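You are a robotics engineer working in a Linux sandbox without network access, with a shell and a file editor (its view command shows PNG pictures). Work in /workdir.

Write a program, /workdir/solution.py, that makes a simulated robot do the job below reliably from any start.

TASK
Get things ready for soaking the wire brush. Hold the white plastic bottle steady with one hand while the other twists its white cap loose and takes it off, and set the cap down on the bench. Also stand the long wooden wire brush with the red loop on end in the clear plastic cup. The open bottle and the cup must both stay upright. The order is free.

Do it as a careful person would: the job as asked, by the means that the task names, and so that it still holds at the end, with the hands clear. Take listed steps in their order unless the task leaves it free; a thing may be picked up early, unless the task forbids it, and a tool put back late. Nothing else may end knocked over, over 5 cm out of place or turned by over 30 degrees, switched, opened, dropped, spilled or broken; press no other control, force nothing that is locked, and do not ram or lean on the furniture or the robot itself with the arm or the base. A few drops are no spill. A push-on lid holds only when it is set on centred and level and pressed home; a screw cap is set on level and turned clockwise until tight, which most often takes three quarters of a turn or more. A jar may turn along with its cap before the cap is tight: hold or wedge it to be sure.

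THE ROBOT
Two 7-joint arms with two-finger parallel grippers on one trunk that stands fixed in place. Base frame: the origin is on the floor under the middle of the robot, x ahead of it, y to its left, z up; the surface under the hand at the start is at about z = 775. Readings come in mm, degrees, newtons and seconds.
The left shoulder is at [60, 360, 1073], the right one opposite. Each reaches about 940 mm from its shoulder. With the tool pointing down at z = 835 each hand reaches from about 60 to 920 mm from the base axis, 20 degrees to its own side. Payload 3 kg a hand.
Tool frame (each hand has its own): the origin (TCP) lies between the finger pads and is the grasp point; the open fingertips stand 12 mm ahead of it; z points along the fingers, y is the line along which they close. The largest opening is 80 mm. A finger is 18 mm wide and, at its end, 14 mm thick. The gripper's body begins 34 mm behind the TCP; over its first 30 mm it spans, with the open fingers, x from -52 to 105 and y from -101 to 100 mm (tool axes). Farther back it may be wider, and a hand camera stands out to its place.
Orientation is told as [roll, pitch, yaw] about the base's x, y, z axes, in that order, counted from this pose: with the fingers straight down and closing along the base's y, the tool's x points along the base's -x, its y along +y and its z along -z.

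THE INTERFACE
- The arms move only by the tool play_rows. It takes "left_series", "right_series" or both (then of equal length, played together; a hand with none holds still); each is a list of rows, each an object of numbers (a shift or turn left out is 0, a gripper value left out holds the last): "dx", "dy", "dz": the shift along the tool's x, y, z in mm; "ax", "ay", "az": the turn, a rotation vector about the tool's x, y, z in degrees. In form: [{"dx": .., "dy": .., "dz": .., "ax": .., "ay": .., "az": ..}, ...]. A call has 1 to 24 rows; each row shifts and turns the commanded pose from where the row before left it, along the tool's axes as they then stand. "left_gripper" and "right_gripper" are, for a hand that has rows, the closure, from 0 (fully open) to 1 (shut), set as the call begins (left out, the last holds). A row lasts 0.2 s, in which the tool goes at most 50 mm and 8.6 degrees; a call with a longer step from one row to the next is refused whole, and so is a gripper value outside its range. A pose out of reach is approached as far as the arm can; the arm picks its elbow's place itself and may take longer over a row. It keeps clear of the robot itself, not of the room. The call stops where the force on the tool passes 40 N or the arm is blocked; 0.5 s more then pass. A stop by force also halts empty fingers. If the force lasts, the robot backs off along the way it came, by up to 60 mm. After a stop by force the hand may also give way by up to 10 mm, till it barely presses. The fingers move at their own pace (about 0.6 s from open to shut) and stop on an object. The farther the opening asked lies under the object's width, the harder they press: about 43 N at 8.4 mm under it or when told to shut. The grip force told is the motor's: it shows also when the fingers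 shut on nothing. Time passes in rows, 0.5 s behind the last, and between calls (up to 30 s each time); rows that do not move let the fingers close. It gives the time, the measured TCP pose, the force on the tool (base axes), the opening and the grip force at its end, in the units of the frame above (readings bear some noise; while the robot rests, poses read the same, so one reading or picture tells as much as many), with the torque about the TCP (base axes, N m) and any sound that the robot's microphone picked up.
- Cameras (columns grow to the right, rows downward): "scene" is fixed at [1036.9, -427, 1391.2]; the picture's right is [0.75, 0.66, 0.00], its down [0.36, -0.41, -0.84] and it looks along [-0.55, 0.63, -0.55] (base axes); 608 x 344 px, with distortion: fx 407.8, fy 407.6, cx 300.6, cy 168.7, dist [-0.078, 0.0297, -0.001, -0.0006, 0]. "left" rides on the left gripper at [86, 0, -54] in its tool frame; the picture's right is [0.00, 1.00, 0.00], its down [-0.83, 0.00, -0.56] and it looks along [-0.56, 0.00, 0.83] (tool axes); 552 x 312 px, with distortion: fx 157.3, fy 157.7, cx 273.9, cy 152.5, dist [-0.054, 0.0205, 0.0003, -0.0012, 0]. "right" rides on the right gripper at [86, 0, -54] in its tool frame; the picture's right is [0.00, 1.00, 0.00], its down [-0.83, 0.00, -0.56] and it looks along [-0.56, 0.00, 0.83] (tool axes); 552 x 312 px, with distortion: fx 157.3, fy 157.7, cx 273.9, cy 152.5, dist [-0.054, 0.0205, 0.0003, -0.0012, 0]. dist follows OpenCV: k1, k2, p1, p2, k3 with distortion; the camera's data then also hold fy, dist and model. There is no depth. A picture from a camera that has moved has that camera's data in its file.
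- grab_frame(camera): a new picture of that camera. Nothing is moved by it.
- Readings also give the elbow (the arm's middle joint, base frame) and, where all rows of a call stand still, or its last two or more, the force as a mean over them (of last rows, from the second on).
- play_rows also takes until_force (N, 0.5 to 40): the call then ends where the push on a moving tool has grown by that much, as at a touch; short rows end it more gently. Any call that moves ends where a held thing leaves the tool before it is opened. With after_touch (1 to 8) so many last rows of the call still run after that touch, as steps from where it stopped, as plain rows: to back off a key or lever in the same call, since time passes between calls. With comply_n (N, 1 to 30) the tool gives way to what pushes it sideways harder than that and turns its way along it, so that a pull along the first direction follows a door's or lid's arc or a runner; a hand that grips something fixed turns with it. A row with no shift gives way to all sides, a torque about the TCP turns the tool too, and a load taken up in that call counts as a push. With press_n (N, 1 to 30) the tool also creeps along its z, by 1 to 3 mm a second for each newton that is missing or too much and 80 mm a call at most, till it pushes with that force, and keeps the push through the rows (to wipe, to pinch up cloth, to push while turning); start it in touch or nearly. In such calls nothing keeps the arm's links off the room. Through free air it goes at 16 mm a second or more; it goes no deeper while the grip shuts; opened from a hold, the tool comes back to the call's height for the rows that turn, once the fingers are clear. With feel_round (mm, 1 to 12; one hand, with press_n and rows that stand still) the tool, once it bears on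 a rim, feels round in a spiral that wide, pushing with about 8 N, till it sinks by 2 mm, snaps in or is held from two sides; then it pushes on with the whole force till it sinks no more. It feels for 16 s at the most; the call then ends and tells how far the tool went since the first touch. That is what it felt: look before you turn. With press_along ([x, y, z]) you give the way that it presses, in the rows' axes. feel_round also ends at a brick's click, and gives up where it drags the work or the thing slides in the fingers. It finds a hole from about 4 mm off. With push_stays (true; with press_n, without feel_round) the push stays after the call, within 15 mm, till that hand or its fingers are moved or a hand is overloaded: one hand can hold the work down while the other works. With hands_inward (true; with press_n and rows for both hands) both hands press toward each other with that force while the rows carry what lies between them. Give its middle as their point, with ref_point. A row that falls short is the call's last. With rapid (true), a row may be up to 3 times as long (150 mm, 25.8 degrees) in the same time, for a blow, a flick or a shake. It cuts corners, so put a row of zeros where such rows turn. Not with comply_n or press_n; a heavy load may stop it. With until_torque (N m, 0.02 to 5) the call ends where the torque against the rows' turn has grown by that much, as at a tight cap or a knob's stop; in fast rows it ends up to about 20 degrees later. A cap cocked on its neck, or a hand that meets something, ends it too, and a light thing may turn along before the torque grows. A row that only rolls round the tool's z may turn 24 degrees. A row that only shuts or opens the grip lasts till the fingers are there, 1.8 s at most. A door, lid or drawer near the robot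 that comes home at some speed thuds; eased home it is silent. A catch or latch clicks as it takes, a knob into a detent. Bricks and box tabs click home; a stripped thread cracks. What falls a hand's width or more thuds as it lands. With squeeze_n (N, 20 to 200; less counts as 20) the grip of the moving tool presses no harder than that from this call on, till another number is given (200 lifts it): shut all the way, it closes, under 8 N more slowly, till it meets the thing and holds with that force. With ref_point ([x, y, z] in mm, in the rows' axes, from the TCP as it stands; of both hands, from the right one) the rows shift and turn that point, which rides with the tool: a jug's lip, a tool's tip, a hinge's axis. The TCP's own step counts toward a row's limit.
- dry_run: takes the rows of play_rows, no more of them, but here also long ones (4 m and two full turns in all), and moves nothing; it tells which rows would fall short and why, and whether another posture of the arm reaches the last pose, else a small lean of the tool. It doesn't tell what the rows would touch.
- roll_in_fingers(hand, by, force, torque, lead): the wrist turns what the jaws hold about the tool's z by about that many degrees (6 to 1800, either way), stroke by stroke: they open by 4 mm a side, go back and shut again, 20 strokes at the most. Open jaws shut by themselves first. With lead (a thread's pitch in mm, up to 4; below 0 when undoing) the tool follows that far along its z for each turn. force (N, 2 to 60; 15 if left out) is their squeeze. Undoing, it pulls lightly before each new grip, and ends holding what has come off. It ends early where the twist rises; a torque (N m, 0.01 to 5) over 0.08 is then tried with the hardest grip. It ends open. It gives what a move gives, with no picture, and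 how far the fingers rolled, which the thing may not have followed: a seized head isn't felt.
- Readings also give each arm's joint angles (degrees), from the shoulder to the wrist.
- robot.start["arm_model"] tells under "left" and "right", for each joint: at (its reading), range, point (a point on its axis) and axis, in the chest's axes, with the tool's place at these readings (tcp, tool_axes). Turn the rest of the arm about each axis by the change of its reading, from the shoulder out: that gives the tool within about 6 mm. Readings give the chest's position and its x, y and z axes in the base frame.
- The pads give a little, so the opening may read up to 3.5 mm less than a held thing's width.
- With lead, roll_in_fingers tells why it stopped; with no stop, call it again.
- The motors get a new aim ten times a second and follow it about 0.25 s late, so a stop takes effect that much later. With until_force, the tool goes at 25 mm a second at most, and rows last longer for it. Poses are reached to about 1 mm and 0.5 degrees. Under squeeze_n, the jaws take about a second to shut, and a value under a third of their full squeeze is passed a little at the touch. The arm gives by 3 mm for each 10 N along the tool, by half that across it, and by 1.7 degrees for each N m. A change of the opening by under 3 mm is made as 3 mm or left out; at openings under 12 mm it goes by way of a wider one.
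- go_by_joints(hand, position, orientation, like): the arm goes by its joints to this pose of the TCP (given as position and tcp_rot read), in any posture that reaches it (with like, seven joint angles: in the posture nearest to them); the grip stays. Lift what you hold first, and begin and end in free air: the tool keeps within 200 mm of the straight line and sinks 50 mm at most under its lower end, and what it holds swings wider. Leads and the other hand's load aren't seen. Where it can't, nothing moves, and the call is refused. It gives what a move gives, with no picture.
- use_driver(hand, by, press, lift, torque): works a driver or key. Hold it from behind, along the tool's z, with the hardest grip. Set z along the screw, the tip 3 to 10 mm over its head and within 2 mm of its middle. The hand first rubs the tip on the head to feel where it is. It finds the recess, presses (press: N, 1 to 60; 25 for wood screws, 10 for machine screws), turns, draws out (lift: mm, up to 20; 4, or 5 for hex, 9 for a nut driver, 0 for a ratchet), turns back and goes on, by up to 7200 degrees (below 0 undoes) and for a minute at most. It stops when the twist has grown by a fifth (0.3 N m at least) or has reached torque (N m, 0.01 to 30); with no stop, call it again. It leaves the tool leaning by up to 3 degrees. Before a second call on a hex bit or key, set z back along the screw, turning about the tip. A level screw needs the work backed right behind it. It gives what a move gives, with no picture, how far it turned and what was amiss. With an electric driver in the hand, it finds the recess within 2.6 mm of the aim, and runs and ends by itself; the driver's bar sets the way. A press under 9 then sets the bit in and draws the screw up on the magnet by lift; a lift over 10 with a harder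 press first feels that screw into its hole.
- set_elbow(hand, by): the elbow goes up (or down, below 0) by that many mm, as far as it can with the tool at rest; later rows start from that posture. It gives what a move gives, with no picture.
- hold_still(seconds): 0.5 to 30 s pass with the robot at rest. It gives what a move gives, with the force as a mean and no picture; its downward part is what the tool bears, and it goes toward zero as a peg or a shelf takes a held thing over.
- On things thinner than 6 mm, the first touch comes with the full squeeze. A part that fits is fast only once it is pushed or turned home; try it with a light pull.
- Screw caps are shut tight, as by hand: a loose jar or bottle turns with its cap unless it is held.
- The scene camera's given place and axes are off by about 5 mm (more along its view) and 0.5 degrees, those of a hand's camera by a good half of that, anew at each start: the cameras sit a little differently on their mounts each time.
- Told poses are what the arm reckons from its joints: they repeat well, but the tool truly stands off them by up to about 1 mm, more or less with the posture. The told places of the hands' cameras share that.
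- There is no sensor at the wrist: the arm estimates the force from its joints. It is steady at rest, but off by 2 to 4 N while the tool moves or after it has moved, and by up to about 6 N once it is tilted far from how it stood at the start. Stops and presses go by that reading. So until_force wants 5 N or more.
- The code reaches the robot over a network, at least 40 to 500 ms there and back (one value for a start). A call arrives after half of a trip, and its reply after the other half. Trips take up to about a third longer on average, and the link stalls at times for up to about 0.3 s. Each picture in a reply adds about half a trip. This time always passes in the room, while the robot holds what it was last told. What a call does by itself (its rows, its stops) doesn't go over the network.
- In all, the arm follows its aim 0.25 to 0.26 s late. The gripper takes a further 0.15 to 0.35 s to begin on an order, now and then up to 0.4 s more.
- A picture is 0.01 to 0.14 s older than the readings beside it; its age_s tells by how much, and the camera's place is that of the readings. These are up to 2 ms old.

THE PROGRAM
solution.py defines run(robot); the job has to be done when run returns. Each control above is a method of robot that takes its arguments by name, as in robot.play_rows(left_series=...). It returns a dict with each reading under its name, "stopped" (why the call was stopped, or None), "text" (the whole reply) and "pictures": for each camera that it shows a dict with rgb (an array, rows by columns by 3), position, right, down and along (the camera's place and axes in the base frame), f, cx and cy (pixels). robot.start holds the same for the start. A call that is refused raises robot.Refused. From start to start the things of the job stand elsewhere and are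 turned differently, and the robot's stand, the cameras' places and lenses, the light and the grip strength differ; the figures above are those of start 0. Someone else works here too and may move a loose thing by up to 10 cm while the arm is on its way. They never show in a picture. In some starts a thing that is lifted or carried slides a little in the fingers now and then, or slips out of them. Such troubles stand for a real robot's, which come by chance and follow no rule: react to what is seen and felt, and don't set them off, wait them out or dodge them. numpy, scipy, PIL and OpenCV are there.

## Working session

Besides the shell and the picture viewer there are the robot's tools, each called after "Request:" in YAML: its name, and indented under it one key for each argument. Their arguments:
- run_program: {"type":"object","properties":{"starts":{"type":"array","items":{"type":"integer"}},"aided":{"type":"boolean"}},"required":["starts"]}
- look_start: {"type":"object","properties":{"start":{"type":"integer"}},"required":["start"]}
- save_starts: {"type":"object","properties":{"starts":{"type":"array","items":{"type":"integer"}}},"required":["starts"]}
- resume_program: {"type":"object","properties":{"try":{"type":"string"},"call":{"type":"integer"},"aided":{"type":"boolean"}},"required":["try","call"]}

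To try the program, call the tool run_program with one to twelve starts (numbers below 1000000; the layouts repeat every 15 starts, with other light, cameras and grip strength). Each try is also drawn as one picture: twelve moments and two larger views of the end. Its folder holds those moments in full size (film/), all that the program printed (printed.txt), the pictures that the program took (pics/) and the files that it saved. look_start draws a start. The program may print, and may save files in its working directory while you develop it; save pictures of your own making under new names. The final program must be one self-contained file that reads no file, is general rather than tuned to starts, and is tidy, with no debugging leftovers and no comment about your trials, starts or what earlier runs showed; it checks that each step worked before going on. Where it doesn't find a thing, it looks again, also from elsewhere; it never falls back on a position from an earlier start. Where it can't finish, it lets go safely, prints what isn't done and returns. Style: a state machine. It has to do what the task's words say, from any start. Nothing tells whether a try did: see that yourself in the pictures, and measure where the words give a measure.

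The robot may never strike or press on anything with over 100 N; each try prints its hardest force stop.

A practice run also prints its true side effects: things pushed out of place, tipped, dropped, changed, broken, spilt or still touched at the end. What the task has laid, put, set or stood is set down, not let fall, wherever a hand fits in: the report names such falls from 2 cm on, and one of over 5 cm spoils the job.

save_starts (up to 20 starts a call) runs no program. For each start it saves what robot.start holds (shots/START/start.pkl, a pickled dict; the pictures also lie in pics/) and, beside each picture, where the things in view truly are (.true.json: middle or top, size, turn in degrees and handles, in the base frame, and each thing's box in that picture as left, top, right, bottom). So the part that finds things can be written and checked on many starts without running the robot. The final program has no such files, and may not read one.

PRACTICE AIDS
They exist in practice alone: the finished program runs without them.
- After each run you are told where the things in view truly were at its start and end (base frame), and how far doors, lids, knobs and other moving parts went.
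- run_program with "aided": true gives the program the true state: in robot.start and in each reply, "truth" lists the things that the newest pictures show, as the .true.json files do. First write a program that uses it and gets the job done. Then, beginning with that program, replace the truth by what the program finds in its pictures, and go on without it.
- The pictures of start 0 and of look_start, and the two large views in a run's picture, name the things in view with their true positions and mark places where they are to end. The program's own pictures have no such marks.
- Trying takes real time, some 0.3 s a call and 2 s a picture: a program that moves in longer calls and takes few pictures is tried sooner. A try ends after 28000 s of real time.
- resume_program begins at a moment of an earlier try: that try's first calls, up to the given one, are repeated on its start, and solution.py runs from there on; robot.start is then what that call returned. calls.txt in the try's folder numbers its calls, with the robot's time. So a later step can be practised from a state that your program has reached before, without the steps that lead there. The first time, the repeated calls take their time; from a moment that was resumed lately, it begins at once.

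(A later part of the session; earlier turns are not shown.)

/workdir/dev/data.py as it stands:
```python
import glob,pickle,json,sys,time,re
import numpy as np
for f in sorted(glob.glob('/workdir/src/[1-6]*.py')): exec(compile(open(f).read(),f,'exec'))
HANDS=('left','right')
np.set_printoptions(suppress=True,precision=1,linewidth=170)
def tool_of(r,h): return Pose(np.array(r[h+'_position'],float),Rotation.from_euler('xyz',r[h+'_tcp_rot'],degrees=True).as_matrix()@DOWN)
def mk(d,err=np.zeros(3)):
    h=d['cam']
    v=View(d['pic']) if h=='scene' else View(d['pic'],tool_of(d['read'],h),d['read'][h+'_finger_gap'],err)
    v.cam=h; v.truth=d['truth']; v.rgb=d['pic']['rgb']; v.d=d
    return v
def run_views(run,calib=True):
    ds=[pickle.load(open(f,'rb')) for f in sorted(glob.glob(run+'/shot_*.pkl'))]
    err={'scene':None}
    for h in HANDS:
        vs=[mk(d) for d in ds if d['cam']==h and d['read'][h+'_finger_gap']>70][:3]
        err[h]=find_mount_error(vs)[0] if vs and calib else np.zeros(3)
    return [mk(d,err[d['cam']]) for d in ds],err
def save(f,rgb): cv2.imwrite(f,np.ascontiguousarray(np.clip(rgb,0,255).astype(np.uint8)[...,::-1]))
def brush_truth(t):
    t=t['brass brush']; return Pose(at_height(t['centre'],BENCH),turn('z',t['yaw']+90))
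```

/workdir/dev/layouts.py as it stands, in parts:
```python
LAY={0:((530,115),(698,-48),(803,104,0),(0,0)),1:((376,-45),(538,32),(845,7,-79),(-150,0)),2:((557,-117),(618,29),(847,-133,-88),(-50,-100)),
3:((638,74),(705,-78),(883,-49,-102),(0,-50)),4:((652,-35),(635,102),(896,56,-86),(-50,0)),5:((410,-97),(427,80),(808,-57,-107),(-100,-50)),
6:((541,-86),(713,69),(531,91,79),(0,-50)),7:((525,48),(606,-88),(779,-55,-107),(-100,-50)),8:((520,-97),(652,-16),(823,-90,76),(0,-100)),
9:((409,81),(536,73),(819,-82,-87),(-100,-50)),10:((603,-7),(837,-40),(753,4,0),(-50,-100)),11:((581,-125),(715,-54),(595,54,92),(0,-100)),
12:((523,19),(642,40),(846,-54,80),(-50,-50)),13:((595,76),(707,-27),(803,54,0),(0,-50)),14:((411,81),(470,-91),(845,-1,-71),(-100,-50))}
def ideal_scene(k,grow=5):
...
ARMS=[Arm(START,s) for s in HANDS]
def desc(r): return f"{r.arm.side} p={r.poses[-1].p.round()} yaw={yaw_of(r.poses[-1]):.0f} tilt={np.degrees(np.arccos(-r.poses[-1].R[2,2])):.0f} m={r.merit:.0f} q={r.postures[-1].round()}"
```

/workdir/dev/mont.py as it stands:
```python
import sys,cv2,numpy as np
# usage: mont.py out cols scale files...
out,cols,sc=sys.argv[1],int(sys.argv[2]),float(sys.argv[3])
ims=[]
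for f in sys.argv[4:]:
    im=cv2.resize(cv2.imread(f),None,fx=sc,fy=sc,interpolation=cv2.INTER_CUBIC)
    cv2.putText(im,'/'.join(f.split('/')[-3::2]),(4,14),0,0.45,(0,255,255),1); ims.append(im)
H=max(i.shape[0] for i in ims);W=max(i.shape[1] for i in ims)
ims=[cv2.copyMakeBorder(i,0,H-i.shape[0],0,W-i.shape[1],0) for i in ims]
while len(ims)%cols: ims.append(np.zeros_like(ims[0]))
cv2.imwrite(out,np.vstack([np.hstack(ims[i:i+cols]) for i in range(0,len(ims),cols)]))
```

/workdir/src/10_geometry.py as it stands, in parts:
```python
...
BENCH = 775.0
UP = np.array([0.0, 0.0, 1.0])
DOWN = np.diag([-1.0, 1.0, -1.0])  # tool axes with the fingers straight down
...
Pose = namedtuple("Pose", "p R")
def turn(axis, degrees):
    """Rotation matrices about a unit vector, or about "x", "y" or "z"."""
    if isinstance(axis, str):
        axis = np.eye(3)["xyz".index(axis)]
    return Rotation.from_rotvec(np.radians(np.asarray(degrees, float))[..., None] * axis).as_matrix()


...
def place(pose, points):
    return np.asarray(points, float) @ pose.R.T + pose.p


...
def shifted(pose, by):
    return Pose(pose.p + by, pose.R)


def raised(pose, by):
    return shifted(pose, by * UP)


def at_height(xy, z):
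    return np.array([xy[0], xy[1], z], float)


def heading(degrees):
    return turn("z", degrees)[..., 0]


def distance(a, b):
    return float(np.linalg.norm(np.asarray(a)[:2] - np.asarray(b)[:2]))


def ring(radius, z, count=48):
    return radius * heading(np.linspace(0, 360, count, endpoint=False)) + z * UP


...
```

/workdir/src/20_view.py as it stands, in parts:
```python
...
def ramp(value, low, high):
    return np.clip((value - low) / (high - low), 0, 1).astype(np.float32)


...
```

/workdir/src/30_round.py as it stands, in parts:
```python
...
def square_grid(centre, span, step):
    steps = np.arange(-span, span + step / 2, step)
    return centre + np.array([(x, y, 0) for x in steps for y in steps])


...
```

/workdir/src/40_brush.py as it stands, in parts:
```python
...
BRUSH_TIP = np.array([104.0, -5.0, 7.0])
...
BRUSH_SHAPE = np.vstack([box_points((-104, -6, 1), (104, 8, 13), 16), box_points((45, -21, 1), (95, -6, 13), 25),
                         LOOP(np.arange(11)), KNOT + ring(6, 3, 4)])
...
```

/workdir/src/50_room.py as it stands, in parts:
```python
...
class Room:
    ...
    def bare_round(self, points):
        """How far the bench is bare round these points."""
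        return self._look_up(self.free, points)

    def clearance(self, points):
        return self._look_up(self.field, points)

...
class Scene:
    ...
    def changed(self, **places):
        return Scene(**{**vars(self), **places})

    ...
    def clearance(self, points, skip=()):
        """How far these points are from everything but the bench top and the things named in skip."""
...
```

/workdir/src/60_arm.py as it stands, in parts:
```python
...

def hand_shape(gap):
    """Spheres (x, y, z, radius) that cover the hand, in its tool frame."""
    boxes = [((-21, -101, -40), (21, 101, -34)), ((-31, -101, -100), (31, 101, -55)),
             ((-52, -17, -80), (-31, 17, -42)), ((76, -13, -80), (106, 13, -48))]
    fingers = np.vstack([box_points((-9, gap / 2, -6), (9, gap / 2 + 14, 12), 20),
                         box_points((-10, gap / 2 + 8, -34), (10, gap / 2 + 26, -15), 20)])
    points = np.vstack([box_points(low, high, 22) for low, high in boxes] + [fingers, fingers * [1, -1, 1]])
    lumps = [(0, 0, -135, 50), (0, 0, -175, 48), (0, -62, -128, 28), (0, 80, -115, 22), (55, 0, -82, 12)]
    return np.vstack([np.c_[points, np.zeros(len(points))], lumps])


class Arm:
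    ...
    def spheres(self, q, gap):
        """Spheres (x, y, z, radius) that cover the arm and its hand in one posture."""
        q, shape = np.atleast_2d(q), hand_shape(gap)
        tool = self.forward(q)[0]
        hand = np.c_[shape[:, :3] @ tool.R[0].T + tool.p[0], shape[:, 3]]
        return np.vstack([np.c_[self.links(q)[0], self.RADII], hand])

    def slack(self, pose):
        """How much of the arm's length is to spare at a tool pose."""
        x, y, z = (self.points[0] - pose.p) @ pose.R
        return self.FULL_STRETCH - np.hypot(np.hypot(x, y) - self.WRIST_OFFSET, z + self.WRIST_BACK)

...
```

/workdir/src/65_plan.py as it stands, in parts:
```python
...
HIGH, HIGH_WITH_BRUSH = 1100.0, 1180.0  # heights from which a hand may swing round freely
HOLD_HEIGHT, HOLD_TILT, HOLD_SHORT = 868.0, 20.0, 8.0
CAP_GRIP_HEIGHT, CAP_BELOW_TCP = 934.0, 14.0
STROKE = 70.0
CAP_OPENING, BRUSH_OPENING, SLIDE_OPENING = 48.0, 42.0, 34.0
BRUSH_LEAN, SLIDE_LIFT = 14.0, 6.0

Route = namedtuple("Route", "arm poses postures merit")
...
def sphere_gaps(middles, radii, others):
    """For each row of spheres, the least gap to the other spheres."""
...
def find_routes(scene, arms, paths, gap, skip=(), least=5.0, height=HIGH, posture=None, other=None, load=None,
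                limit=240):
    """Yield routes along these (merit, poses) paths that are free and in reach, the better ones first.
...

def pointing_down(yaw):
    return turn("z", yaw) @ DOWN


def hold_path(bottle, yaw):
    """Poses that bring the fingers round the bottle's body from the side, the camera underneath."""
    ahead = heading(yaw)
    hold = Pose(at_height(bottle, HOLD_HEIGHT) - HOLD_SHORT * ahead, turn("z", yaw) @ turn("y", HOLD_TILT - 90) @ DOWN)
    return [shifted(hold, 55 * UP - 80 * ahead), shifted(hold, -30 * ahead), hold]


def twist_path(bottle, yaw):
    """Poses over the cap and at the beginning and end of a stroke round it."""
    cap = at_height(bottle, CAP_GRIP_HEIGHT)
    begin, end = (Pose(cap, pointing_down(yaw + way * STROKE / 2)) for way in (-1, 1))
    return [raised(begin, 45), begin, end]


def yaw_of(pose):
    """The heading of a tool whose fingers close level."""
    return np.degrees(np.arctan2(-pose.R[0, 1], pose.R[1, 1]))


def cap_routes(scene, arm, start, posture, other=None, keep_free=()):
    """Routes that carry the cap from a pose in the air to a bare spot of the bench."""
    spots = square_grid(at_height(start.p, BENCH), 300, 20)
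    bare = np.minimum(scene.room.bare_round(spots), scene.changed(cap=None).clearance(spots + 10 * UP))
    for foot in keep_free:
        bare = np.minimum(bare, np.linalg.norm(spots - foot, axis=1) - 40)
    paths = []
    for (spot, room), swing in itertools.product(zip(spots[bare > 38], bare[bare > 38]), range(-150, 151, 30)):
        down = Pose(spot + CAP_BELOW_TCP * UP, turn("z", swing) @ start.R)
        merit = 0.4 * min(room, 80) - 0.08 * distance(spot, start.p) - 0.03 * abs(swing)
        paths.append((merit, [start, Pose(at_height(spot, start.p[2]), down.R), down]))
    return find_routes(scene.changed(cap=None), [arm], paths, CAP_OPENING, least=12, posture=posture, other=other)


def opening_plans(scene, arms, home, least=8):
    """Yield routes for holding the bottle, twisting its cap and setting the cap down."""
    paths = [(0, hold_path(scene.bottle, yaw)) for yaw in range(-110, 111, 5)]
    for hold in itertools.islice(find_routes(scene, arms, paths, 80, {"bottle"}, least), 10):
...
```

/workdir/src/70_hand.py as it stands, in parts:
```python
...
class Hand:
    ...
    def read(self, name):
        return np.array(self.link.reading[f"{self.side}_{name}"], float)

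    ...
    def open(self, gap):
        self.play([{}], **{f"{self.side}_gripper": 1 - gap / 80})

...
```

Request:
run_program:
  starts: [9,11]
  aided: true

```text
start 9: the program ran to its end; ended at 37 s after 22 calls; force stops 0; side effects: none; picture: runs/008_start9/film.png
truly, at the start (base frame, mm): isopropyl bottle middle [409.0, 81.0, 854.0], turned 43.0 degrees; brass brush middle [819.0, -82.0, 786.0], turned -87.0 degrees; rinse cup middle [536.0, 73.0, 830.0], turned 39.0 degrees; filament dryer lid middle [570.0, -290.0, 888.0], turned to -0.0 degrees (shut 0.0, open 100.0); isopropyl bottle cap middle [409.0, 81.0, 928.0], turned 43.0 degrees; filament dryer heat dial middle [723.0, -325.0, 824.0], turned to 0.0 degrees (shut 0.0, open 120.0); filament dryer start button middle [718.0, -192.0, 819.0], slid to -0.0 (shut 0.0, open 4.0); filament dryer middle [585.0, -290.0, 808.0], turned 90.0 degrees; filament dryer power switch middle [730.0, -384.0, 822.0], turned to -0.0 degrees (shut 0.0, open 44.0); grey filament spool middle [472.0, 264.0, 808.0], turned -10.0 degrees; spent desiccant canister middle [790.0, -150.0, 801.0], turned 70.0 degrees; untrimmed phone stand middle [820.0, -370.0, 815.0], turned 90.0 degrees; red filament spool middle [673.0, 276.0, 808.0], turned -12.0 degrees; silver filament spool middle [480.0, 466.0, 808.0], turned -57.0 degrees; spent desiccant canister middle [840.0, -150.0, 801.0], turned 70.0 degrees; filament dryer plug middle [390.0, -190.0, 830.0], turned -6.0 degrees
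truly, at the end (base frame, mm): isopropyl bottle middle [409.0, 81.0, 854.0], turned 43.0 degrees; brass brush middle [819.0, -82.0, 786.0], turned -87.0 degrees; rinse cup middle [536.0, 73.0, 830.0], turned 39.0 degrees; isopropyl bottle cap middle [409.0, 81.0, 928.0], turned 43.0 degrees; flush cutters handle middle [776.0, 102.0, 780.0], turned to -0.0 degrees (shut 0.0, open 19.0); flush cutters handle middle [805.0, 83.0, 780.0], turned to -0.0 degrees (shut 0.0, open 19.0); filament dryer start button middle [718.0, -192.0, 819.0], slid to -0.0 (shut 0.0, open 4.0); spent desiccant canister middle [790.0, -150.0, 801.0], turned 70.0 degrees; empty spool middle [500.0, -584.0, 836.0], turned 10.0 degrees; flush cutters middle [789.0, 155.0, 780.0], turned 57.0 degrees; flush cutters middle [818.0, 136.0, 780.0], turned 57.0 degrees; filament dryer lid middle [570.0, -290.0, 888.0], turned to -0.0 degrees (shut 0.0, open 100.0); spent desiccant canister middle [840.0, -150.0, 801.0], turned 70.0 degrees; red filament spool middle [673.0, 276.0, 808.0], turned -12.0 degrees; winder take up turntable middle [500.0, -584.0, 800.0], turned to -0.0 degrees (shut 0.0, open 360.0); filament dryer cord middle [390.0, -337.0, 790.0]
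truly, parts that move: filament dryer lid turns from 0 (shut) to 100 (open) degrees: -0 at the start, -0 to -0 on the way, -0 at the end; filament dryer heat dial turns from 0 (shut) to 120 (open) degrees: 0 at the start, 0 to 0 on the way, 0 at the end; filament dryer start button slides from 0 (shut) to 4 (open) mm: -0 at the start, -0 to -0 on the way, -0 at the end; filament dryer power switch turns from 0 (shut) to 44 (open) degrees: -0 at the start, -0 to -0 on the way, -0 at the end; winder take up turntable turns from 0 (shut) to 360 (open) degrees: -0 at the start, -0 to -0 on the way, -0 at the end; flush cutters handle turns from 0 (shut) to 19 (open) degrees: -0 at the start, -0 to -0 on the way, -0 at the end; flush cutters handle turns from 0 (shut) to 19 (open) degrees: -0 at the start, -0 to -0 on the way, -0 at the end
brush [819. -82. 775.] 3.0000000000000004
slack -100.73109436846607
the left hand fell short
slack -78.32172352277928
the left hand fell short
slack -100.73109436846607
the left hand fell short

start 11: the program ran to its end; ended at 48 s after 31 calls; force stops 1, the hardest at 40 N; side effects: none; picture: runs/008_start11/film.png
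truly, at the start (base frame, mm): isopropyl bottle middle [581.0, -125.0, 854.0], turned 171.0 degrees; brass brush middle [595.0, 54.0, 786.0], turned 92.0 degrees; rinse cup middle [715.0, -54.0, 830.0], turned 136.0 degrees; isopropyl bottle cap middle [581.0, -125.0, 928.0], turned 171.0 degrees; filament dryer lid middle [670.0, -340.0, 888.0], turned to -0.0 degrees (shut 0.0, open 100.0); filament dryer plug middle [490.0, -240.0, 830.0], turned -6.0 degrees; grey filament spool middle [572.0, 214.0, 808.0], turned -10.0 degrees; red filament spool middle [773.0, 226.0, 808.0], turned -12.0 degrees; filament dryer middle [685.0, -340.0, 808.0], turned 90.0 degrees; filament dryer cord middle [490.0, -387.0, 790.0]; silver filament spool middle [580.0, 416.0, 808.0], turned -57.0 degrees; orange filament spool middle [783.0, 427.0, 808.0], turned -71.0 degrees
truly, at the end (base frame, mm): isopropyl bottle middle [581.0, -125.0, 854.0], turned 171.0 degrees; brass brush middle [596.0, 52.0, 786.0], turned 92.0 degrees; rinse cup middle [715.0, -54.0, 830.0], turned 136.0 degrees; isopropyl bottle cap middle [581.0, -125.0, 928.0], turned 171.0 degrees; grey filament spool middle [572.0, 214.0, 808.0], turned -10.0 degrees; red filament spool middle [773.0, 226.0, 808.0], turned -12.0 degrees; filament dryer plug middle [490.0, -240.0, 830.0], turned -6.0 degrees; filament dryer cord middle [490.0, -387.0, 790.0]; filament dryer lid middle [670.0, -340.0, 888.0], turned to -0.0 degrees (shut 0.0, open 100.0); empty spool middle [600.0, -634.0, 836.0], turned 10.0 degrees; flush cutters handle middle [876.0, 52.0, 780.0], turned to -0.0 degrees (shut 0.0, open 19.0); winder take up turntable middle [600.0, -634.0, 800.0], turned to -0.0 degrees (shut 0.0, open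 360.0)
truly, parts that move: filament dryer lid turns from 0 (shut) to 100 (open) degrees: -0 at the start, -0 to -0 on the way, -0 at the end; winder take up turntable turns from 0 (shut) to 360 (open) degrees: -0 at the start, -0 to -0 on the way, -0 at the end; flush cutters handle turns from 0 (shut) to 19 (open) degrees: -0 at the start, -0 to -0 on the way, -0 at the end; flush cutters handle turns from 0 (shut) to 19 (open) degrees: -0 at the start, -0 to -0 on the way, -0 at the end; flush cutters handle turns from 0 (shut) to 19 (open) degrees: -0 at the start, -0 to -0 on the way, -0 at the end; filament dryer start button slides from 0 (shut) to 4 (open) mm: -0 at the start, -0 to -0 on the way, -0 at the end
brush [595.  54. 775.] -178.00000000000003
slack 199.01373919956882
touch dz 0.5 [ 0.3 -0.2  1.3]
stopped in row 5 (left hand): the force on the tool passed its limit at 40 N (the readings are from after the stop); the commanded pose is now the measured one [-0.  43.4  0.1] [-0.3 -0.2  1.3]
err [ 1. 43.  0.] 0.0 0
slack 218.70986502867783
touch dz 13.079518678608451 [-0.5  0.4  3.7]
None [-0.4 -0.1  0.2] [0.3 0.6 0.2]
err [20. 20.  0.] -20.0 0
```

```bash
cd /workdir && ls runs/008_start11/pics | grep png; cat runs/008_start11/calls.txt; python dev/mont.py tmp/m.png 2 1.3 $(ls runs/008_start11/pics/*left.png | tail -6)
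```

```text
000_left.png
000_right.png
000_scene.png
002_left.png
005_right.png
009_left.png
015_left.png
020_left.png
022_left.png
028_left.png
035_left.png
037_left.png
1 2.4 s go_by_joints
2 2.5 s grab_frame
3 5.2 s go_by_joints
4 5.4 s grab_frame
5 9.8 s play_rows
6 10.9 s play_rows
7 11.1 s grab_frame
8 13.6 s go_by_joints
9 15.0 s play_rows
10 17.4 s go_by_joints
11 19.7 s play_rows
12 19.9 s grab_frame
13 21.5 s play_rows
14 24.5 s play_rows
15 26.0 s play_rows
16 26.2 s grab_frame
17 28.0 s play_rows
18 28.2 s grab_frame
19 30.6 s play_rows
20 31.6 s play_rows
21 32.8 s go_by_joints
22 35.1 s play_rows
23 35.4 s grab_frame
24 37.0 s play_rows
25 38.1 s play_rows
26 39.8 s play_rows
27 42.9 s play_rows
28 43.1 s grab_frame
29 45.0 s play_rows
30 45.1 s grab_frame
31 47.6 s play_rows
```

View /workdir/tmp/m.png

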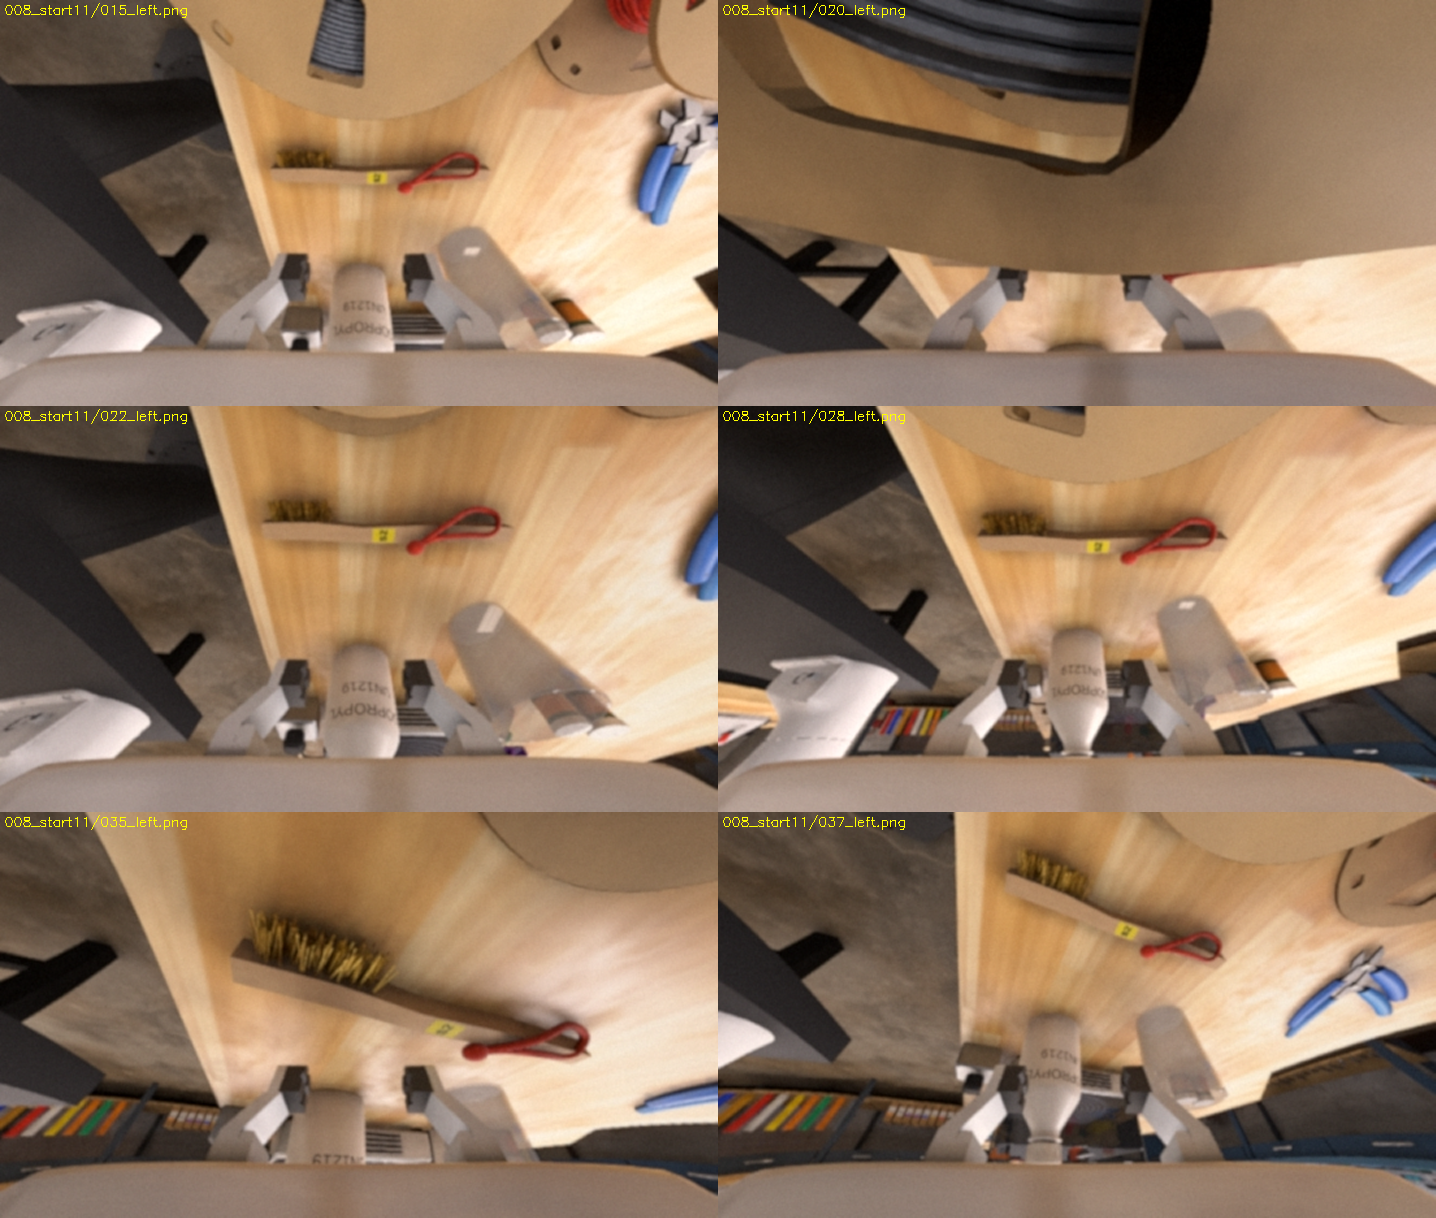

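```bash
cd /workdir && cp src/65_plan.py tmp/65_plan_old.py && python - <<'EOF'
s=open('src/65_plan.py').read()
head=s[:s.index('def pointing_down(yaw):')]
head=head.replace("""CAP_OPENING, BRUSH_OPENING, SLIDE_OPENING = 48.0, 42.0, 34.0
BRUSH_LEAN, SLIDE_LIFT = 14.0, 6.0
""","""CAP_OPENING, BRUSH_OPENING, RAKE_OPENING = 48.0, 42.0, 48.0
BRUSH_LEAN = 14.0
LOOP_GRIP = -76.0  # where along the brush the fingers close square on its loop end
""")
body='''def pointing_down(yaw):
    return turn("z", yaw) @ DOWN


def yaw_of(pose):
    """The heading of a tool whose fingers close level."""
    return np.degrees(np.arctan2(-pose.R[0, 1], pose.R[1, 1]))


def watch_routes(scene, arm, start, posture, target, other):
    """Routes to poses from which the hand's camera sees a target past the other arm."""
    paths = []
    for spot, height, yaw in itertools.product(square_grid(target, 320, 80), (1090, 1200), range(-90, 91, 45)):
        pose = Pose(at_height(spot, height), pointing_down(yaw))
        camera = place(pose, HAND_CAMERA)
        back, aside, below = (target - camera) @ pose.R * [-1, 1, 1]
        if 0.1 * below < back < 0.85 * below and abs(aside) < below and arm.slack(pose) > 20:
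            paths.append((-0.15 * np.linalg.norm(target - camera) - 0.1 * abs(yaw), [start, pose], camera))
    sight = np.linspace([camera for _, _, camera in paths], target, 14, axis=1)[:, :-2]
    clear = np.minimum(sphere_gaps(sight, 0, other), 60 + np.minimum(scene.clearance(sight).min(1), 10))
    paths = [(merit + min(gap, 70), poses) for (merit, poses, _), gap in zip(paths, clear) if gap > 10]
    return find_routes(scene, [arm], paths, 80, least=25, posture=posture, other=other)


# ---------------------------------------------------------------- planning for the bottle

def hold_path(bottle, yaw):
    """Poses that bring the fingers round the bottle's body from the side, the camera underneath."""
    ahead = heading(yaw)
    hold = Pose(at_height(bottle, HOLD_HEIGHT) - HOLD_SHORT * ahead, turn("z", yaw) @ turn("y", HOLD_TILT - 90) @ DOWN)
    return [shifted(hold, 55 * UP - 80 * ahead), shifted(hold, -30 * ahead), hold]


def twist_path(bottle, yaw):
    """Poses over the cap and at the beginning and end of a stroke round it."""
    cap = at_height(bottle, CAP_GRIP_HEIGHT)
    begin, end = (Pose(cap, pointing_down(yaw + way * STROKE / 2)) for way in (-1, 1))
    return [raised(begin, 45), begin, end]


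def cap_routes(scene, arm, start, posture, other=None, home=None):
    """Routes that carry the cap from a pose in the air to a bare spot, off the bottle's way home."""
    scene = scene.changed(cap=None)
    spots = square_grid(at_height(start.p, BENCH), 300, 20)
    bare = np.minimum(scene.room.bare_round(spots), scene.clearance(spots + 10 * UP))
    for foot in np.linspace(scene.bottle, scene.bottle if home is None else home, 8):
        bare = np.minimum(bare, np.linalg.norm(spots - foot, axis=1) - 40)
    paths = []
    for (spot, room), swing in itertools.product(zip(spots[bare > 38], bare[bare > 38]), range(-150, 151, 30)):
        down = Pose(spot + CAP_BELOW_TCP * UP, turn("z", swing) @ start.R)
        merit = 0.4 * min(room, 80) - 0.08 * distance(spot, start.p) - 0.03 * abs(swing)
        paths.append((merit, [start, Pose(at_height(spot, start.p[2]), down.R), down]))
    return find_routes(scene, [arm], paths, CAP_OPENING, least=12, posture=posture, other=other, limit=480)


def opening_plans(scene, arms, home, least=10):
    """Yield routes for holding the bottle and for twisting its cap, after which the cap can be set down."""
    paths = [(0, hold_path(scene.bottle, yaw)) for yaw in range(-110, 111, 5)]
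    for hold in itertools.islice(find_routes(scene, arms, paths, 80, {"bottle"}, least), 8):
        arm = next(arm for arm in arms if arm is not hold.arm)
        holder = hold.arm.spheres(hold.postures[-1], 76)
        twists = [(0, twist_path(scene.bottle, yaw_of(hold.poses[-1]) + flip)) for flip in (0, 180)]
        for twist in find_routes(scene, [arm], twists, CAP_OPENING, {"bottle"}, least=0, other=holder):
            if any(cap_routes(scene, arm, raised(twist.poses[-1], CAP_LIFT), twist.postures[-1], holder, home)):
                yield hold, twist


def bottle_routes(scene, arms, to):
    """Routes that take the bottle by its top and carry it just over the bench."""
    line = np.linspace(scene.bottle, to, 12) + 12 * UP
    gaps = scene.clearance(line, {"bottle"})
    if scene.room.bare_round(line[-1:])[0] < 44 or gaps[-1] < 44 or gaps.min() < min(gaps[0] - 1, 44):
        return iter(())
    paths = []
    for yaw in range(-180, 180, 20):
        take, put = (Pose(at_height(foot, CAP_GRIP_HEIGHT - 1), pointing_down(yaw)) for foot in (scene.bottle, to))
        paths.append((-0.03 * abs(yaw), [raised(take, 70), take, put, raised(put, 70)]))
    return find_routes(scene, arms, paths, CAP_OPENING, {"bottle"}, least=8)


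def room_making_routes(scene, arms, home):
    """Yield routes that carry the bottle to where there is room to open it, the nearest places first."""
    for radius, count, least in ((33, 12, 18), (33, 24, 14), (65, 14, 18), (100, 18, 18), (145, 24, 16), (200, 24, 14)):
        found = []
        for foot in home + ring(radius, 0, count):
            for route in itertools.islice(bottle_routes(scene, arms, foot), 1):
                for hold, _ in itertools.islice(opening_plans(scene.changed(bottle=foot), arms, home, least), 1):
                    found.append(route._replace(merit=hold.merit))
        yield from sorted(found, key=lambda route: -route.merit)


# ---------------------------------------------------------------- planning for the brush

def direction(brush):
    return np.degrees(np.arctan2(brush.R[1, 0], brush.R[0, 0]))


def over_bench(point, R, opening, gap):
    """The tool pose over a point at which the fingertips keep a gap from the bench."""
    return Pose(at_height(point, BENCH + gap + np.abs(R[2]) @ [9, opening / 2 + 14, 12]), R)


def brush_grasp(brush, along, tilt, skew=0, flip=0):
    """The tool pose that takes the lying brush across its stick.

    The fingers lean toward the bristles by tilt; without flip the camera is on that side.
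    """
    R = turn("z", direction(brush) + skew) @ turn("y", -tilt) @ pointing_down(180 + flip)
    middle = np.interp(along, (-92, -78, -50, -30, -5), (-4, -6, -2, 4, 3))
    return over_bench(place(brush, [along, middle, 7]), R, BRUSH_OPENING, 2.0)


def grip_of(brush, grasp):
    """The brush's pose in the tool frame, once the closing fingers have turned it square to them."""
    skew = (yaw_of(grasp) - direction(brush) + 90) % 180 - 90
    pivot = at_height(grasp.p, BENCH)
    return compose(inverse(grasp), Pose(pivot + turn("z", skew) @ (brush.p - pivot), turn("z", skew) @ brush.R))


def take_routes(scene, arms, alongs, tilts, flips, best_tilt, least):
    """Routes that take the lying brush at one of these places along it."""
    now = scene.clearance(place(scene.brush, BRUSH_SHAPE), {"brush"}).min()
    paths = []
    for along, tilt, skew, flip in itertools.product(alongs, tilts, range(-24, 25, 8), flips):
        grasp = brush_grasp(scene.brush, along, tilt, skew, flip)
        turned = place(compose(grasp, grip_of(scene.brush, grasp)), BRUSH_SHAPE)
        if scene.clearance(turned, {"brush"}).min() > min(now - 2, 8):
            merit = -0.6 * abs(skew) - 0.05 * abs(along - alongs[0]) - 0.3 * abs(tilt - best_tilt)
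            paths.append((merit, [raised(grasp, 100), grasp]))
    return find_routes(scene, arms, paths, BRUSH_OPENING, {"brush"}, least, HIGH_WITH_BRUSH)


def stand_path(cup, grip, yaw, lean_to):
    """Poses that lower the brush, held as grip tells, into the cup, leaning, and then draw the hand back."""
    along = grip.R[:, 0]
    across = np.cross(UP, along) / np.linalg.norm(np.cross(UP, along))
    upright = np.c_[-UP, heading(yaw + 90), heading(yaw)] @ np.c_[along, across, np.cross(along, across)].T
    R = turn(heading(yaw + lean_to + 90), BRUSH_LEAN) @ upright
    tip = at_height(cup, BENCH + 5) - 7 * heading(yaw + lean_to)
    inside = Pose(tip - R @ place(grip, BRUSH_TIP), R)
    over = raised(inside, 130)
    return [shifted(over, 15 * UP - 115 * heading(yaw)), over, inside, shifted(inside, -55 * R[:, 2])]


def stand_routes(scene, arm, grip):
    if grip.p @ grip.R[:, 0] < 45:
        return iter(())
    paths = [(-abs(lean_to) / 10, stand_path(scene.cup, grip, yaw, lean_to))
             for yaw in range(-180, 180, 10) for lean_to in (0, -45, 45, -80, 80)]
    return find_routes(scene.changed(brush=None), [arm], paths, BRUSH_OPENING, (), 12, HIGH_WITH_BRUSH)


def pick_routes(scene, arms, least=10):
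    """Yield routes that take the brush by its loop end, in a grip in which it can be stood in the cup."""
    routes = take_routes(scene, arms, (LOOP_GRIP, LOOP_GRIP - 6), range(-8, 41, 8), (0,), 24, least)
    for route in itertools.islice(routes, 10):
        if any(stand_routes(scene, route.arm, grip_of(scene.brush, route.poses[-1]))):
            yield route


def easy_lies(scene, arms):
    """Poses on the bare bench in which the brush is easy to take by its loop end, each with a merit."""
    scene, shape, lies = scene.changed(brush=None), hand_shape(BRUSH_OPENING), []
    spots = square_grid(at_height(scene.cup, BENCH), 400, 20)
    spots = spots[scene.room.bare_round(spots) > 25]
    for yaw in range(0, 360, 15):
        lie = Pose(np.zeros(3), turn("z", yaw))
        points = spots[:, None] + place(lie, BRUSH_SHAPE[::3])
        bare = np.minimum(scene.room.bare_round(points), scene.clearance(points)).min(1)
        free, ease = spots[bare > 15], []
        for take in (brush_grasp(lie, LOOP_GRIP, tilt) for tilt in (0, 24)):
            there = shifted(take, free * [1, 1, 0])
            room = (scene.clearance(there.p[:, None] + shape[:, :3] @ take.R.T) - shape[:, 3]).min(1)
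            ease.append(np.minimum(room, np.max([arm.slack(there) for arm in arms], 0) - 10).clip(0, 35))
        lies += [(0.3 * min(room, 35) + 0.5 * max(upright, tilted) + 0.2 * tilted, Pose(spot, lie.R))
                 for spot, room, upright, tilted in zip(free, bare[bare > 15], *ease) if max(upright, tilted) > 18]
    return lies


def lay_routes(scene, arms, arm, grip):
    """Yield routes that lay the brush, held as grip tells, where it can be taken anew for the cup."""
    paths = [(merit, [raised(put, 100), put])
             for merit, put in ((merit, compose(lie, inverse(grip))) for merit, lie in easy_lies(scene, arms))]
    routes = find_routes(scene.changed(brush=None), [arm], paths, BRUSH_OPENING, (), 12, HIGH_WITH_BRUSH,
                         load=place(grip, BRUSH_SHAPE))
    for route in itertools.islice(routes, 8):
        if any(pick_routes(scene.changed(brush=compose(route.poses[-1], grip)), arms, least=14)):
            yield route


def relay_routes(scene, arms, least=10):
    """Yield routes that take the brush in any firm grip in which it can be laid down better."""
    routes = take_routes(scene, arms, (14, -2, 30, LOOP_GRIP), range(-40, 41, 8), (0, 180), 0, least)
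    for route in itertools.islice(routes, 6):
        if any(lay_routes(scene, arms, route.arm, grip_of(scene.brush, route.poses[-1]))):
            yield route


def rake_routes(scene, arms):
    """Yield routes on which both fingertips push the brush sideways, out to where it can be taken."""
    brush, points = scene.brush, place(scene.brush, BRUSH_SHAPE)
    now = scene.clearance(points, {"brush"}).min()
    for takes, way, (side, along, edge) in itertools.product((pick_routes, relay_routes), (45, 70, 100),
                                                             ((1, 25, 19), (-1, 2, -13))):
        push = -side * way * brush.R[:, 1]
        swept = np.linspace(points, points + push, 8)
        if scene.clearance(swept, {"brush"}).min() < min(now - 2, 12) or scene.room.bare_round(swept[-1]).min() < 10:
            continue
        paths = []
        for lean, flip in itertools.product(range(-10, 31, 10), (90, -90)):
            R = brush.R @ turn("x", side * lean) @ pointing_down(flip)
            touch = over_bench(place(brush, [along, edge, 0]), R, 0, 3.0)
            begin = shifted(touch, 7 * side * brush.R[:, 1])
            paths.append((-0.3 * abs(lean), [raised(begin, 100), begin, shifted(touch, push)]))
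        routes = list(itertools.islice(find_routes(scene, arms, paths, RAKE_OPENING, {"brush"}, 6), 2))
        if routes and any(takes(scene.changed(brush=shifted(brush, push)), arms, 14)):
            yield from routes
'''
head=head.replace("CAP_GRIP_HEIGHT, CAP_BELOW_TCP = 934.0, 14.0","CAP_GRIP_HEIGHT, CAP_BELOW_TCP, CAP_LIFT = 934.0, 14.0, 35.0")
open('src/65_plan.py','w').write(head+body)
s=open('src/60_arm.py').read()
s=s.replace("x, y, z = (self.points[0] - pose.p) @ pose.R","x, y, z = ((self.points[0] - pose.p) @ pose.R).T")
s=s.replace("def hand_shape(gap):","HAND_CAMERA = np.array([86.0, 0.0, -54.0])\n\n\ndef hand_shape(gap):")
open('src/60_arm.py','w').write(s)
EOF
cat > tmp/plan_all.py <<'EOF'
exec(open('/workdir/dev/data.py').read()); exec(open('/workdir/dev/layouts.py').read())
def first(g):
    t=time.time(); r=next(iter(g),None); return r,f"[{time.time()-t:.1f}s]"
for k in map(int,sys.argv[1:]):
    sc=ideal_scene(k); out=[f"== {k} {LAY[k]}"]
    for step in range(3):
        r,t=first(pick_routes(sc,ARMS))
        if r:
            g=grip_of(sc.brush,r.poses[-1]); s,t2=first(stand_routes(sc,r.arm,g))
            out.append(f"  pick {t} {desc(r)}\n  stand {t2} {desc(s)}"); break
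        r,t1=first(relay_routes(sc,ARMS))
        if r:
            g=grip_of(sc.brush,r.poses[-1]); s,t2=first(lay_routes(sc,ARMS,r.arm,g)); sc=sc.changed(brush=compose(s.poses[-1],g))
            out.append(f"  relay {t}{t1} s={-g.p@g.R[:,0]:.0f} {desc(r)}\n  lay {t2} {desc(s)} -> {sc.brush.p.round()} {direction(sc.brush):.0f}"); continue
        r,t2=first(rake_routes(sc,ARMS))
        if r:
            d=r.poses[-1].p-r.poses[-2].p; d*=1-7/np.linalg.norm(d); sc=sc.changed(brush=shifted(sc.brush,d))
            out.append(f"  rake {t}{t1}{t2} {d.round()} {desc(r)}"); continue
        out.append(f"  NONE {t}{t1}{t2}"); break
    print('\n'.join(out),flush=True)
EOF
export OMP_NUM_THREADS=1; (python tmp/plan_all.py 0 1 2 3 4 5 6 7 > tmp/a.txt 2>&1 &  python tmp/plan_all.py 8 9 10 11 12 13 14 > tmp/b.txt 2>&1; wait); cat tmp/a.txt tmp/b.txt | sed 's/ q=\[[^]]*\]//'
```

```text
== 0 ((530, 115), (698, -48), (803, 104, 0), (0, 0))
  relay [0.0s][1.7s] s=-2 left p=[800. 102. 789.] yaw=-90 tilt=0 m=22
  lay [1.2s] left p=[682.  91. 789.] yaw=45 tilt=0 m=54 -> [678.  92. 775.] -135
  pick [0.7s] left p=[728. 150. 789.] yaw=45 tilt=0 m=28
  stand [0.5s] left p=[702.  19. 957.] yaw=-60 tilt=88 m=22
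== 1 ((376, -45), (538, 32), (845, 7, -79), (-150, 0))
  relay [0.0s][1.4s] s=-2 right p=[842.  10. 792.] yaw=27 tilt=32 m=-5
  lay [1.3s] right p=[ 776. -371.  792.] yaw=105 tilt=32 m=71 -> [ 778. -368.  775.] 105
  pick [0.7s] right p=[ 803. -440.  792.] yaw=-75 tilt=24 m=39
  stand [0.3s] right p=[529.  18. 991.] yaw=60 tilt=52 m=48
== 2 ((557, -117), (618, 29), (847, -133, -88), (-50, -100))
  NONE [0.0s][0.1s][0.0s]
== 3 ((638, 74), (705, -78), (883, -49, -102), (0, -50))
  NONE [0.0s][0.1s][0.0s]
== 4 ((652, -35), (635, 102), (896, 56, -86), (-50, 0))
  pick [0.7s] left p=[815.  45. 792.] yaw=-176 tilt=24 m=29
  stand [0.3s] left p=[624. 112. 997.] yaw=-40 tilt=52 m=48
== 5 ((410, -97), (427, 80), (808, -57, -107), (-100, -50))
  pick [0.8s] right p=[728. -38. 792.] yaw=163 tilt=24 m=37
  stand [0.3s] right p=[439.  72. 997.] yaw=150 tilt=52 m=48
== 6 ((541, -86), (713, 69), (531, 91, 79), (0, -50))
  NONE [0.0s][1.9s][0.0s]
== 7 ((525, 48), (606, -88), (779, -55, -107), (-100, -50))
  pick [0.9s] left p=[705. -38. 789.] yaw=171 tilt=0 m=16
  stand [0.3s] left p=[652. -40. 957.] yaw=-100 tilt=88 m=22
== 8 ((520, -97), (652, -16), (823, -90, 76), (0, -100))
  NONE [0.0s][2.2s][2.5s]
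== 9 ((409, 81), (536, 73), (819, -82, -87), (-100, -50))
  NONE [0.0s][0.1s][0.0s]
== 10 ((603, -7), (837, -40), (753, 4, 0), (-50, -100))
  relay [0.0s][1.5s] s=30 left p=[750.  34. 791.] yaw=90 tilt=16 m=15
  lay [1.3s] left p=[440. -90. 791.] yaw=-90 tilt=16 m=77 -> [437. -60. 775.] -90
  pick [0.9s] right p=[431.  16. 792.] yaw=90 tilt=24 m=48
  stand [0.4s] right p=[821. -42. 991.] yaw=10 tilt=52 m=48
== 11 ((581, -125), (715, -54), (595, 54, 92), (0, -100))
  NONE [0.0s][0.1s][0.2s]
== 12 ((523, 19), (642, 40), (846, -54, 80), (-50, -50))
  NONE [0.0s][1.9s][0.0s]
== 13 ((595, 76), (707, -27), (803, 54, 0), (0, -50))
  NONE [0.0s][1.6s][0.0s]
== 14 ((411, 81), (470, -91), (845, -1, -71), (-100, -50))
  pick [0.4s] right p=[769. -33. 792.] yaw=175 tilt=32 m=8
  stand [0.3s] right p=[ 478.  -85. 1002.] yaw=-140 tilt=44 m=48
```

```bash
cd /workdir && cat > tmp/dbg.py <<'EOF'
exec(open('/workdir/dev/data.py').read()); exec(open('/workdir/dev/layouts.py').read())
for k in map(int,sys.argv[1:]):
    sc=ideal_scene(k); b=sc.brush; pts=place(b,BRUSH_SHAPE)
    print('==',k,LAY[k],'now',sc.clearance(pts,{'brush'}).min().round(),'bare',sc.room.bare_round(pts).min().round())
    for along in (-76,-2,14,30):
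        row=[]
        for tilt in range(-40,41,16):
            best=(-9,0)
            for skew in range(-24,25,8):
              for flip in (0,180):
                g=brush_grasp(b,along,tilt,skew,flip); sh=hand_shape(42)
                c=(sc.clearance(place(g,sh[:,:3]),{'brush'})-sh[:,3]).min(); low=(place(g,sh[:,:3])[:,2]-sh[:,3])[sh[:,2]<-30].min()-775
                sl=max(a.slack(g) for a in ARMS)
                if low>8: best=max(best,(min(c,sl),c,sl,skew,flip))
            row.append(f"{tilt}:"+'/'.join(f'{v:.0f}' for v in best[1:4]))
        print('  s',along,'  '.join(row))
    for side in(1,-1):
        print('  push',-side,[(w,sc.clearance(pts-side*w*b.R[:,1],{'brush'}).min().round(),sc.room.bare_round(pts-side*w*b.R[:,1]).min().round()) for w in (45,70,100)])
EOF
python tmp/dbg.py 2 3 6 8 9 11 12 13 | sed 's/np.float64//g; s/np.float32//g'
```

```text
== 2 ((557, -117), (618, 29), (847, -133, -88), (-50, -100)) now 20.0 bare 0.0
  s -76 -40:0  -24:0  -8:-1/24/0  8:-1/77/24  24:-2/104/-24  40:-2/124/-24
  s -2 -40:0  -24:0  -8:0  8:-2/-1/-24  24:-2/46/16  40:-2/53/-24
  s 14 -40:0  -24:0  -8:0  8:0  24:-2/31/16  40:-1/38/-24
  s 30 -40:0  -24:0  -8:0  8:0  24:-2/16/16  40:-2/39/16
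  push -1 [(45, (-2.0), (0.0)), (70, (-2.0), (0.0)), (100, (-2.0), (0.0))]
  push 1 [(45, (65.0), (0.0)), (70, (58.0), (1.0)), (100, (28.0), (2.0))]
== 3 ((638, 74), (705, -78), (883, -49, -102), (0, -50)) now 39.0 bare 14.0
  s -76 -40:0  -24:0  -8:0  8:6/8/24  24:-5/32/-8  40:0
  s -2 -40:0  -24:0  -8:0  8:0  24:0  40:4/3/8
  s 14 -40:0  -24:0  -8:0  8:0  24:0  40:-2/-4/24
  s 30 -40:0  -24:0  -8:0  8:0  24:0  40:0
  push -1 [(45, (-2.0), (0.0)), (70, (-2.0), (0.0)), (100, (-2.0), (0.0))]
  push 1 [(45, (45.0), (4.0)), (70, (20.0), (0.0)), (100, (-2.0), (0.0))]
== 6 ((541, -86), (713, 69), (531, 91, 79), (0, -50)) now 39.0 bare 0.0
  s -76 -40:-2/262/-16  -24:-2/245/-16  -8:-2/206/-24  8:6/153/-24  24:0  40:0
  s -2 -40:3/309/24  -24:-2/310/-16  -8:-2/273/-16  8:-2/228/24  24:-2/182/24  40:-2/132/24
  s 14 -40:11/322/24  -24:3/308/24  -8:-2/288/-16  8:-2/243/24  24:-2/197/24  40:-2/148/24
  s 30 -40:20/336/24  -24:11/322/24  -8:2/296/24  8:-2/258/24  24:-2/213/24  40:-2/163/24
  push -1 [(45, (20.0), (0.0)), (70, (-2.0), (0.0)), (100, (-2.0), (0.0))]
  push 1 [(45, (55.0), (0.0)), (70, (48.0), (0.0)), (100, (19.0), (0.0))]
== 8 ((520, -97), (652, -16), (823, -90, 76), (0, -100)) now 43.0 bare 54.0
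  s -76 -40:4/2/0  -24:0  -8:0  8:0  24:0  40:0
  s -2 -40:15/71/8  -24:22/31/-16  -8:12/12/16  8:0  24:0  40:0
  s 14 -40:6/84/8  -24:28/44/-16  -8:17/19/-8  8:0  24:0  40:0
  s 30 -40:-7/96/8  -24:21/74/8  -8:28/26/-24  8:15/-2/-24  24:0  40:0
  push -1 [(45, (40.0), (60.0)), (70, (32.0), (35.0)), (100, (3.0), (6.0))]
  push 1 [(45, (10.0), (12.0)), (70, (-2.0), (0.0)), (100, (-2.0), (0.0))]
== 9 ((409, 81), (536, 73), (819, -82, -87), (-100, -50)) now 29.0 bare 0.0
  s -76 -40:0  -24:-2/-6/-24  -8:-1/36/-8  8:-1/87/16  24:-2/128/16  40:-4/130/-24
  s -2 -40:0  -24:0  -8:0  8:-2/15/16  24:-2/57/16  40:-2/79/16
  s 14 -40:0  -24:0  -8:0  8:-2/-0/16  24:-2/42/16  40:-2/65/16
  s 30 -40:0  -24:0  -8:0  8:0  24:-2/27/16  40:-2/50/16
  push -1 [(45, (-2.0), (0.0)), (70, (-2.0), (0.0)), (100, (-2.0), (0.0))]
  push 1 [(45, (69.0), (0.0)), (70, (58.0), (0.0)), (100, (28.0), (0.0))]
== 11 ((581, -125), (715, -54), (595, 54, 92), (0, -100)) now 39.0 bare 41.0
  s -76 -40:-2/201/-24  -24:-2/181/-24  -8:-2/141/-24  8:-2/98/24  24:-2/59/24  40:-2/16/24
  s -2 -40:-2/256/-24  -24:-2/239/-24  -8:-2/200/-24  8:-2/159/24  24:-2/122/24  40:-2/82/24
  s 14 -40:-2/268/-24  -24:-2/252/-24  -8:-2/213/-24  8:-2/173/24  24:-2/137/24  40:-2/97/24
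  s 30 -40:-2/281/-24  -24:-2/264/-24  -8:-2/226/-24  8:-2/186/24  24:-2/151/24  40:-2/111/24
  push -1 [(45, (-2.0), (0.0)), (70, (-2.0), (0.0)), (100, (-2.0), (0.0))]
  push 1 [(45, (20.0), (42.0)), (70, (0.0), (43.0)), (100, (0.0), (44.0))]
== 12 ((523, 19), (642, 40), (846, -54, 80), (-50, -50)) now 50.0 bare 1.0
  s -76 -40:0  -24:0  -8:0  8:0  24:0  40:0
  s -2 -40:15/18/-16  -24:4/6/-8  -8:0  8:0  24:0  40:0
  s 14 -40:15/19/-24  -24:18/12/-16  -8:-2/-8/24  8:0  24:0  40:0
  s 30 -40:13/32/-24  -24:20/17/-24  -8:-0/2/0  8:0  24:0  40:0
  push -1 [(45, (44.0), (0.0)), (70, (19.0), (0.0)), (100, (-2.0), (0.0))]
  push 1 [(45, (7.0), (8.0)), (70, (-2.0), (0.0)), (100, (-2.0), (0.0))]
== 13 ((595, 76), (707, -27), (803, 54, 0), (0, -50)) now 15.0 bare 18.0
  s -76 -40:0/10/8  -24:-4/3/16  -8:0  8:0/-6/-24  24:0/1/0  40:-3/-6/8
  s -2 -40:7/53/16  -24:14/28/8  -8:13/4/0  8:19/-6/-24  24:-3/-2/-16  40:0
  s 14 -40:7/68/24  -24:17/42/16  -8:14/13/8  8:18/1/-24  24:0/-2/-24  40:0
  s 30 -40:1/17/-8  -24:10/37/8  -8:15/21/16  8:14/7/-24  24:11/5/-24  40:0
  push -1 [(45, (-2.0), (0.0)), (70, (-2.0), (0.0)), (100, (-2.0), (0.0))]
  push 1 [(45, (4.0), (17.0)), (70, (0.0), (22.0)), (100, (0.0), (34.0))]
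```

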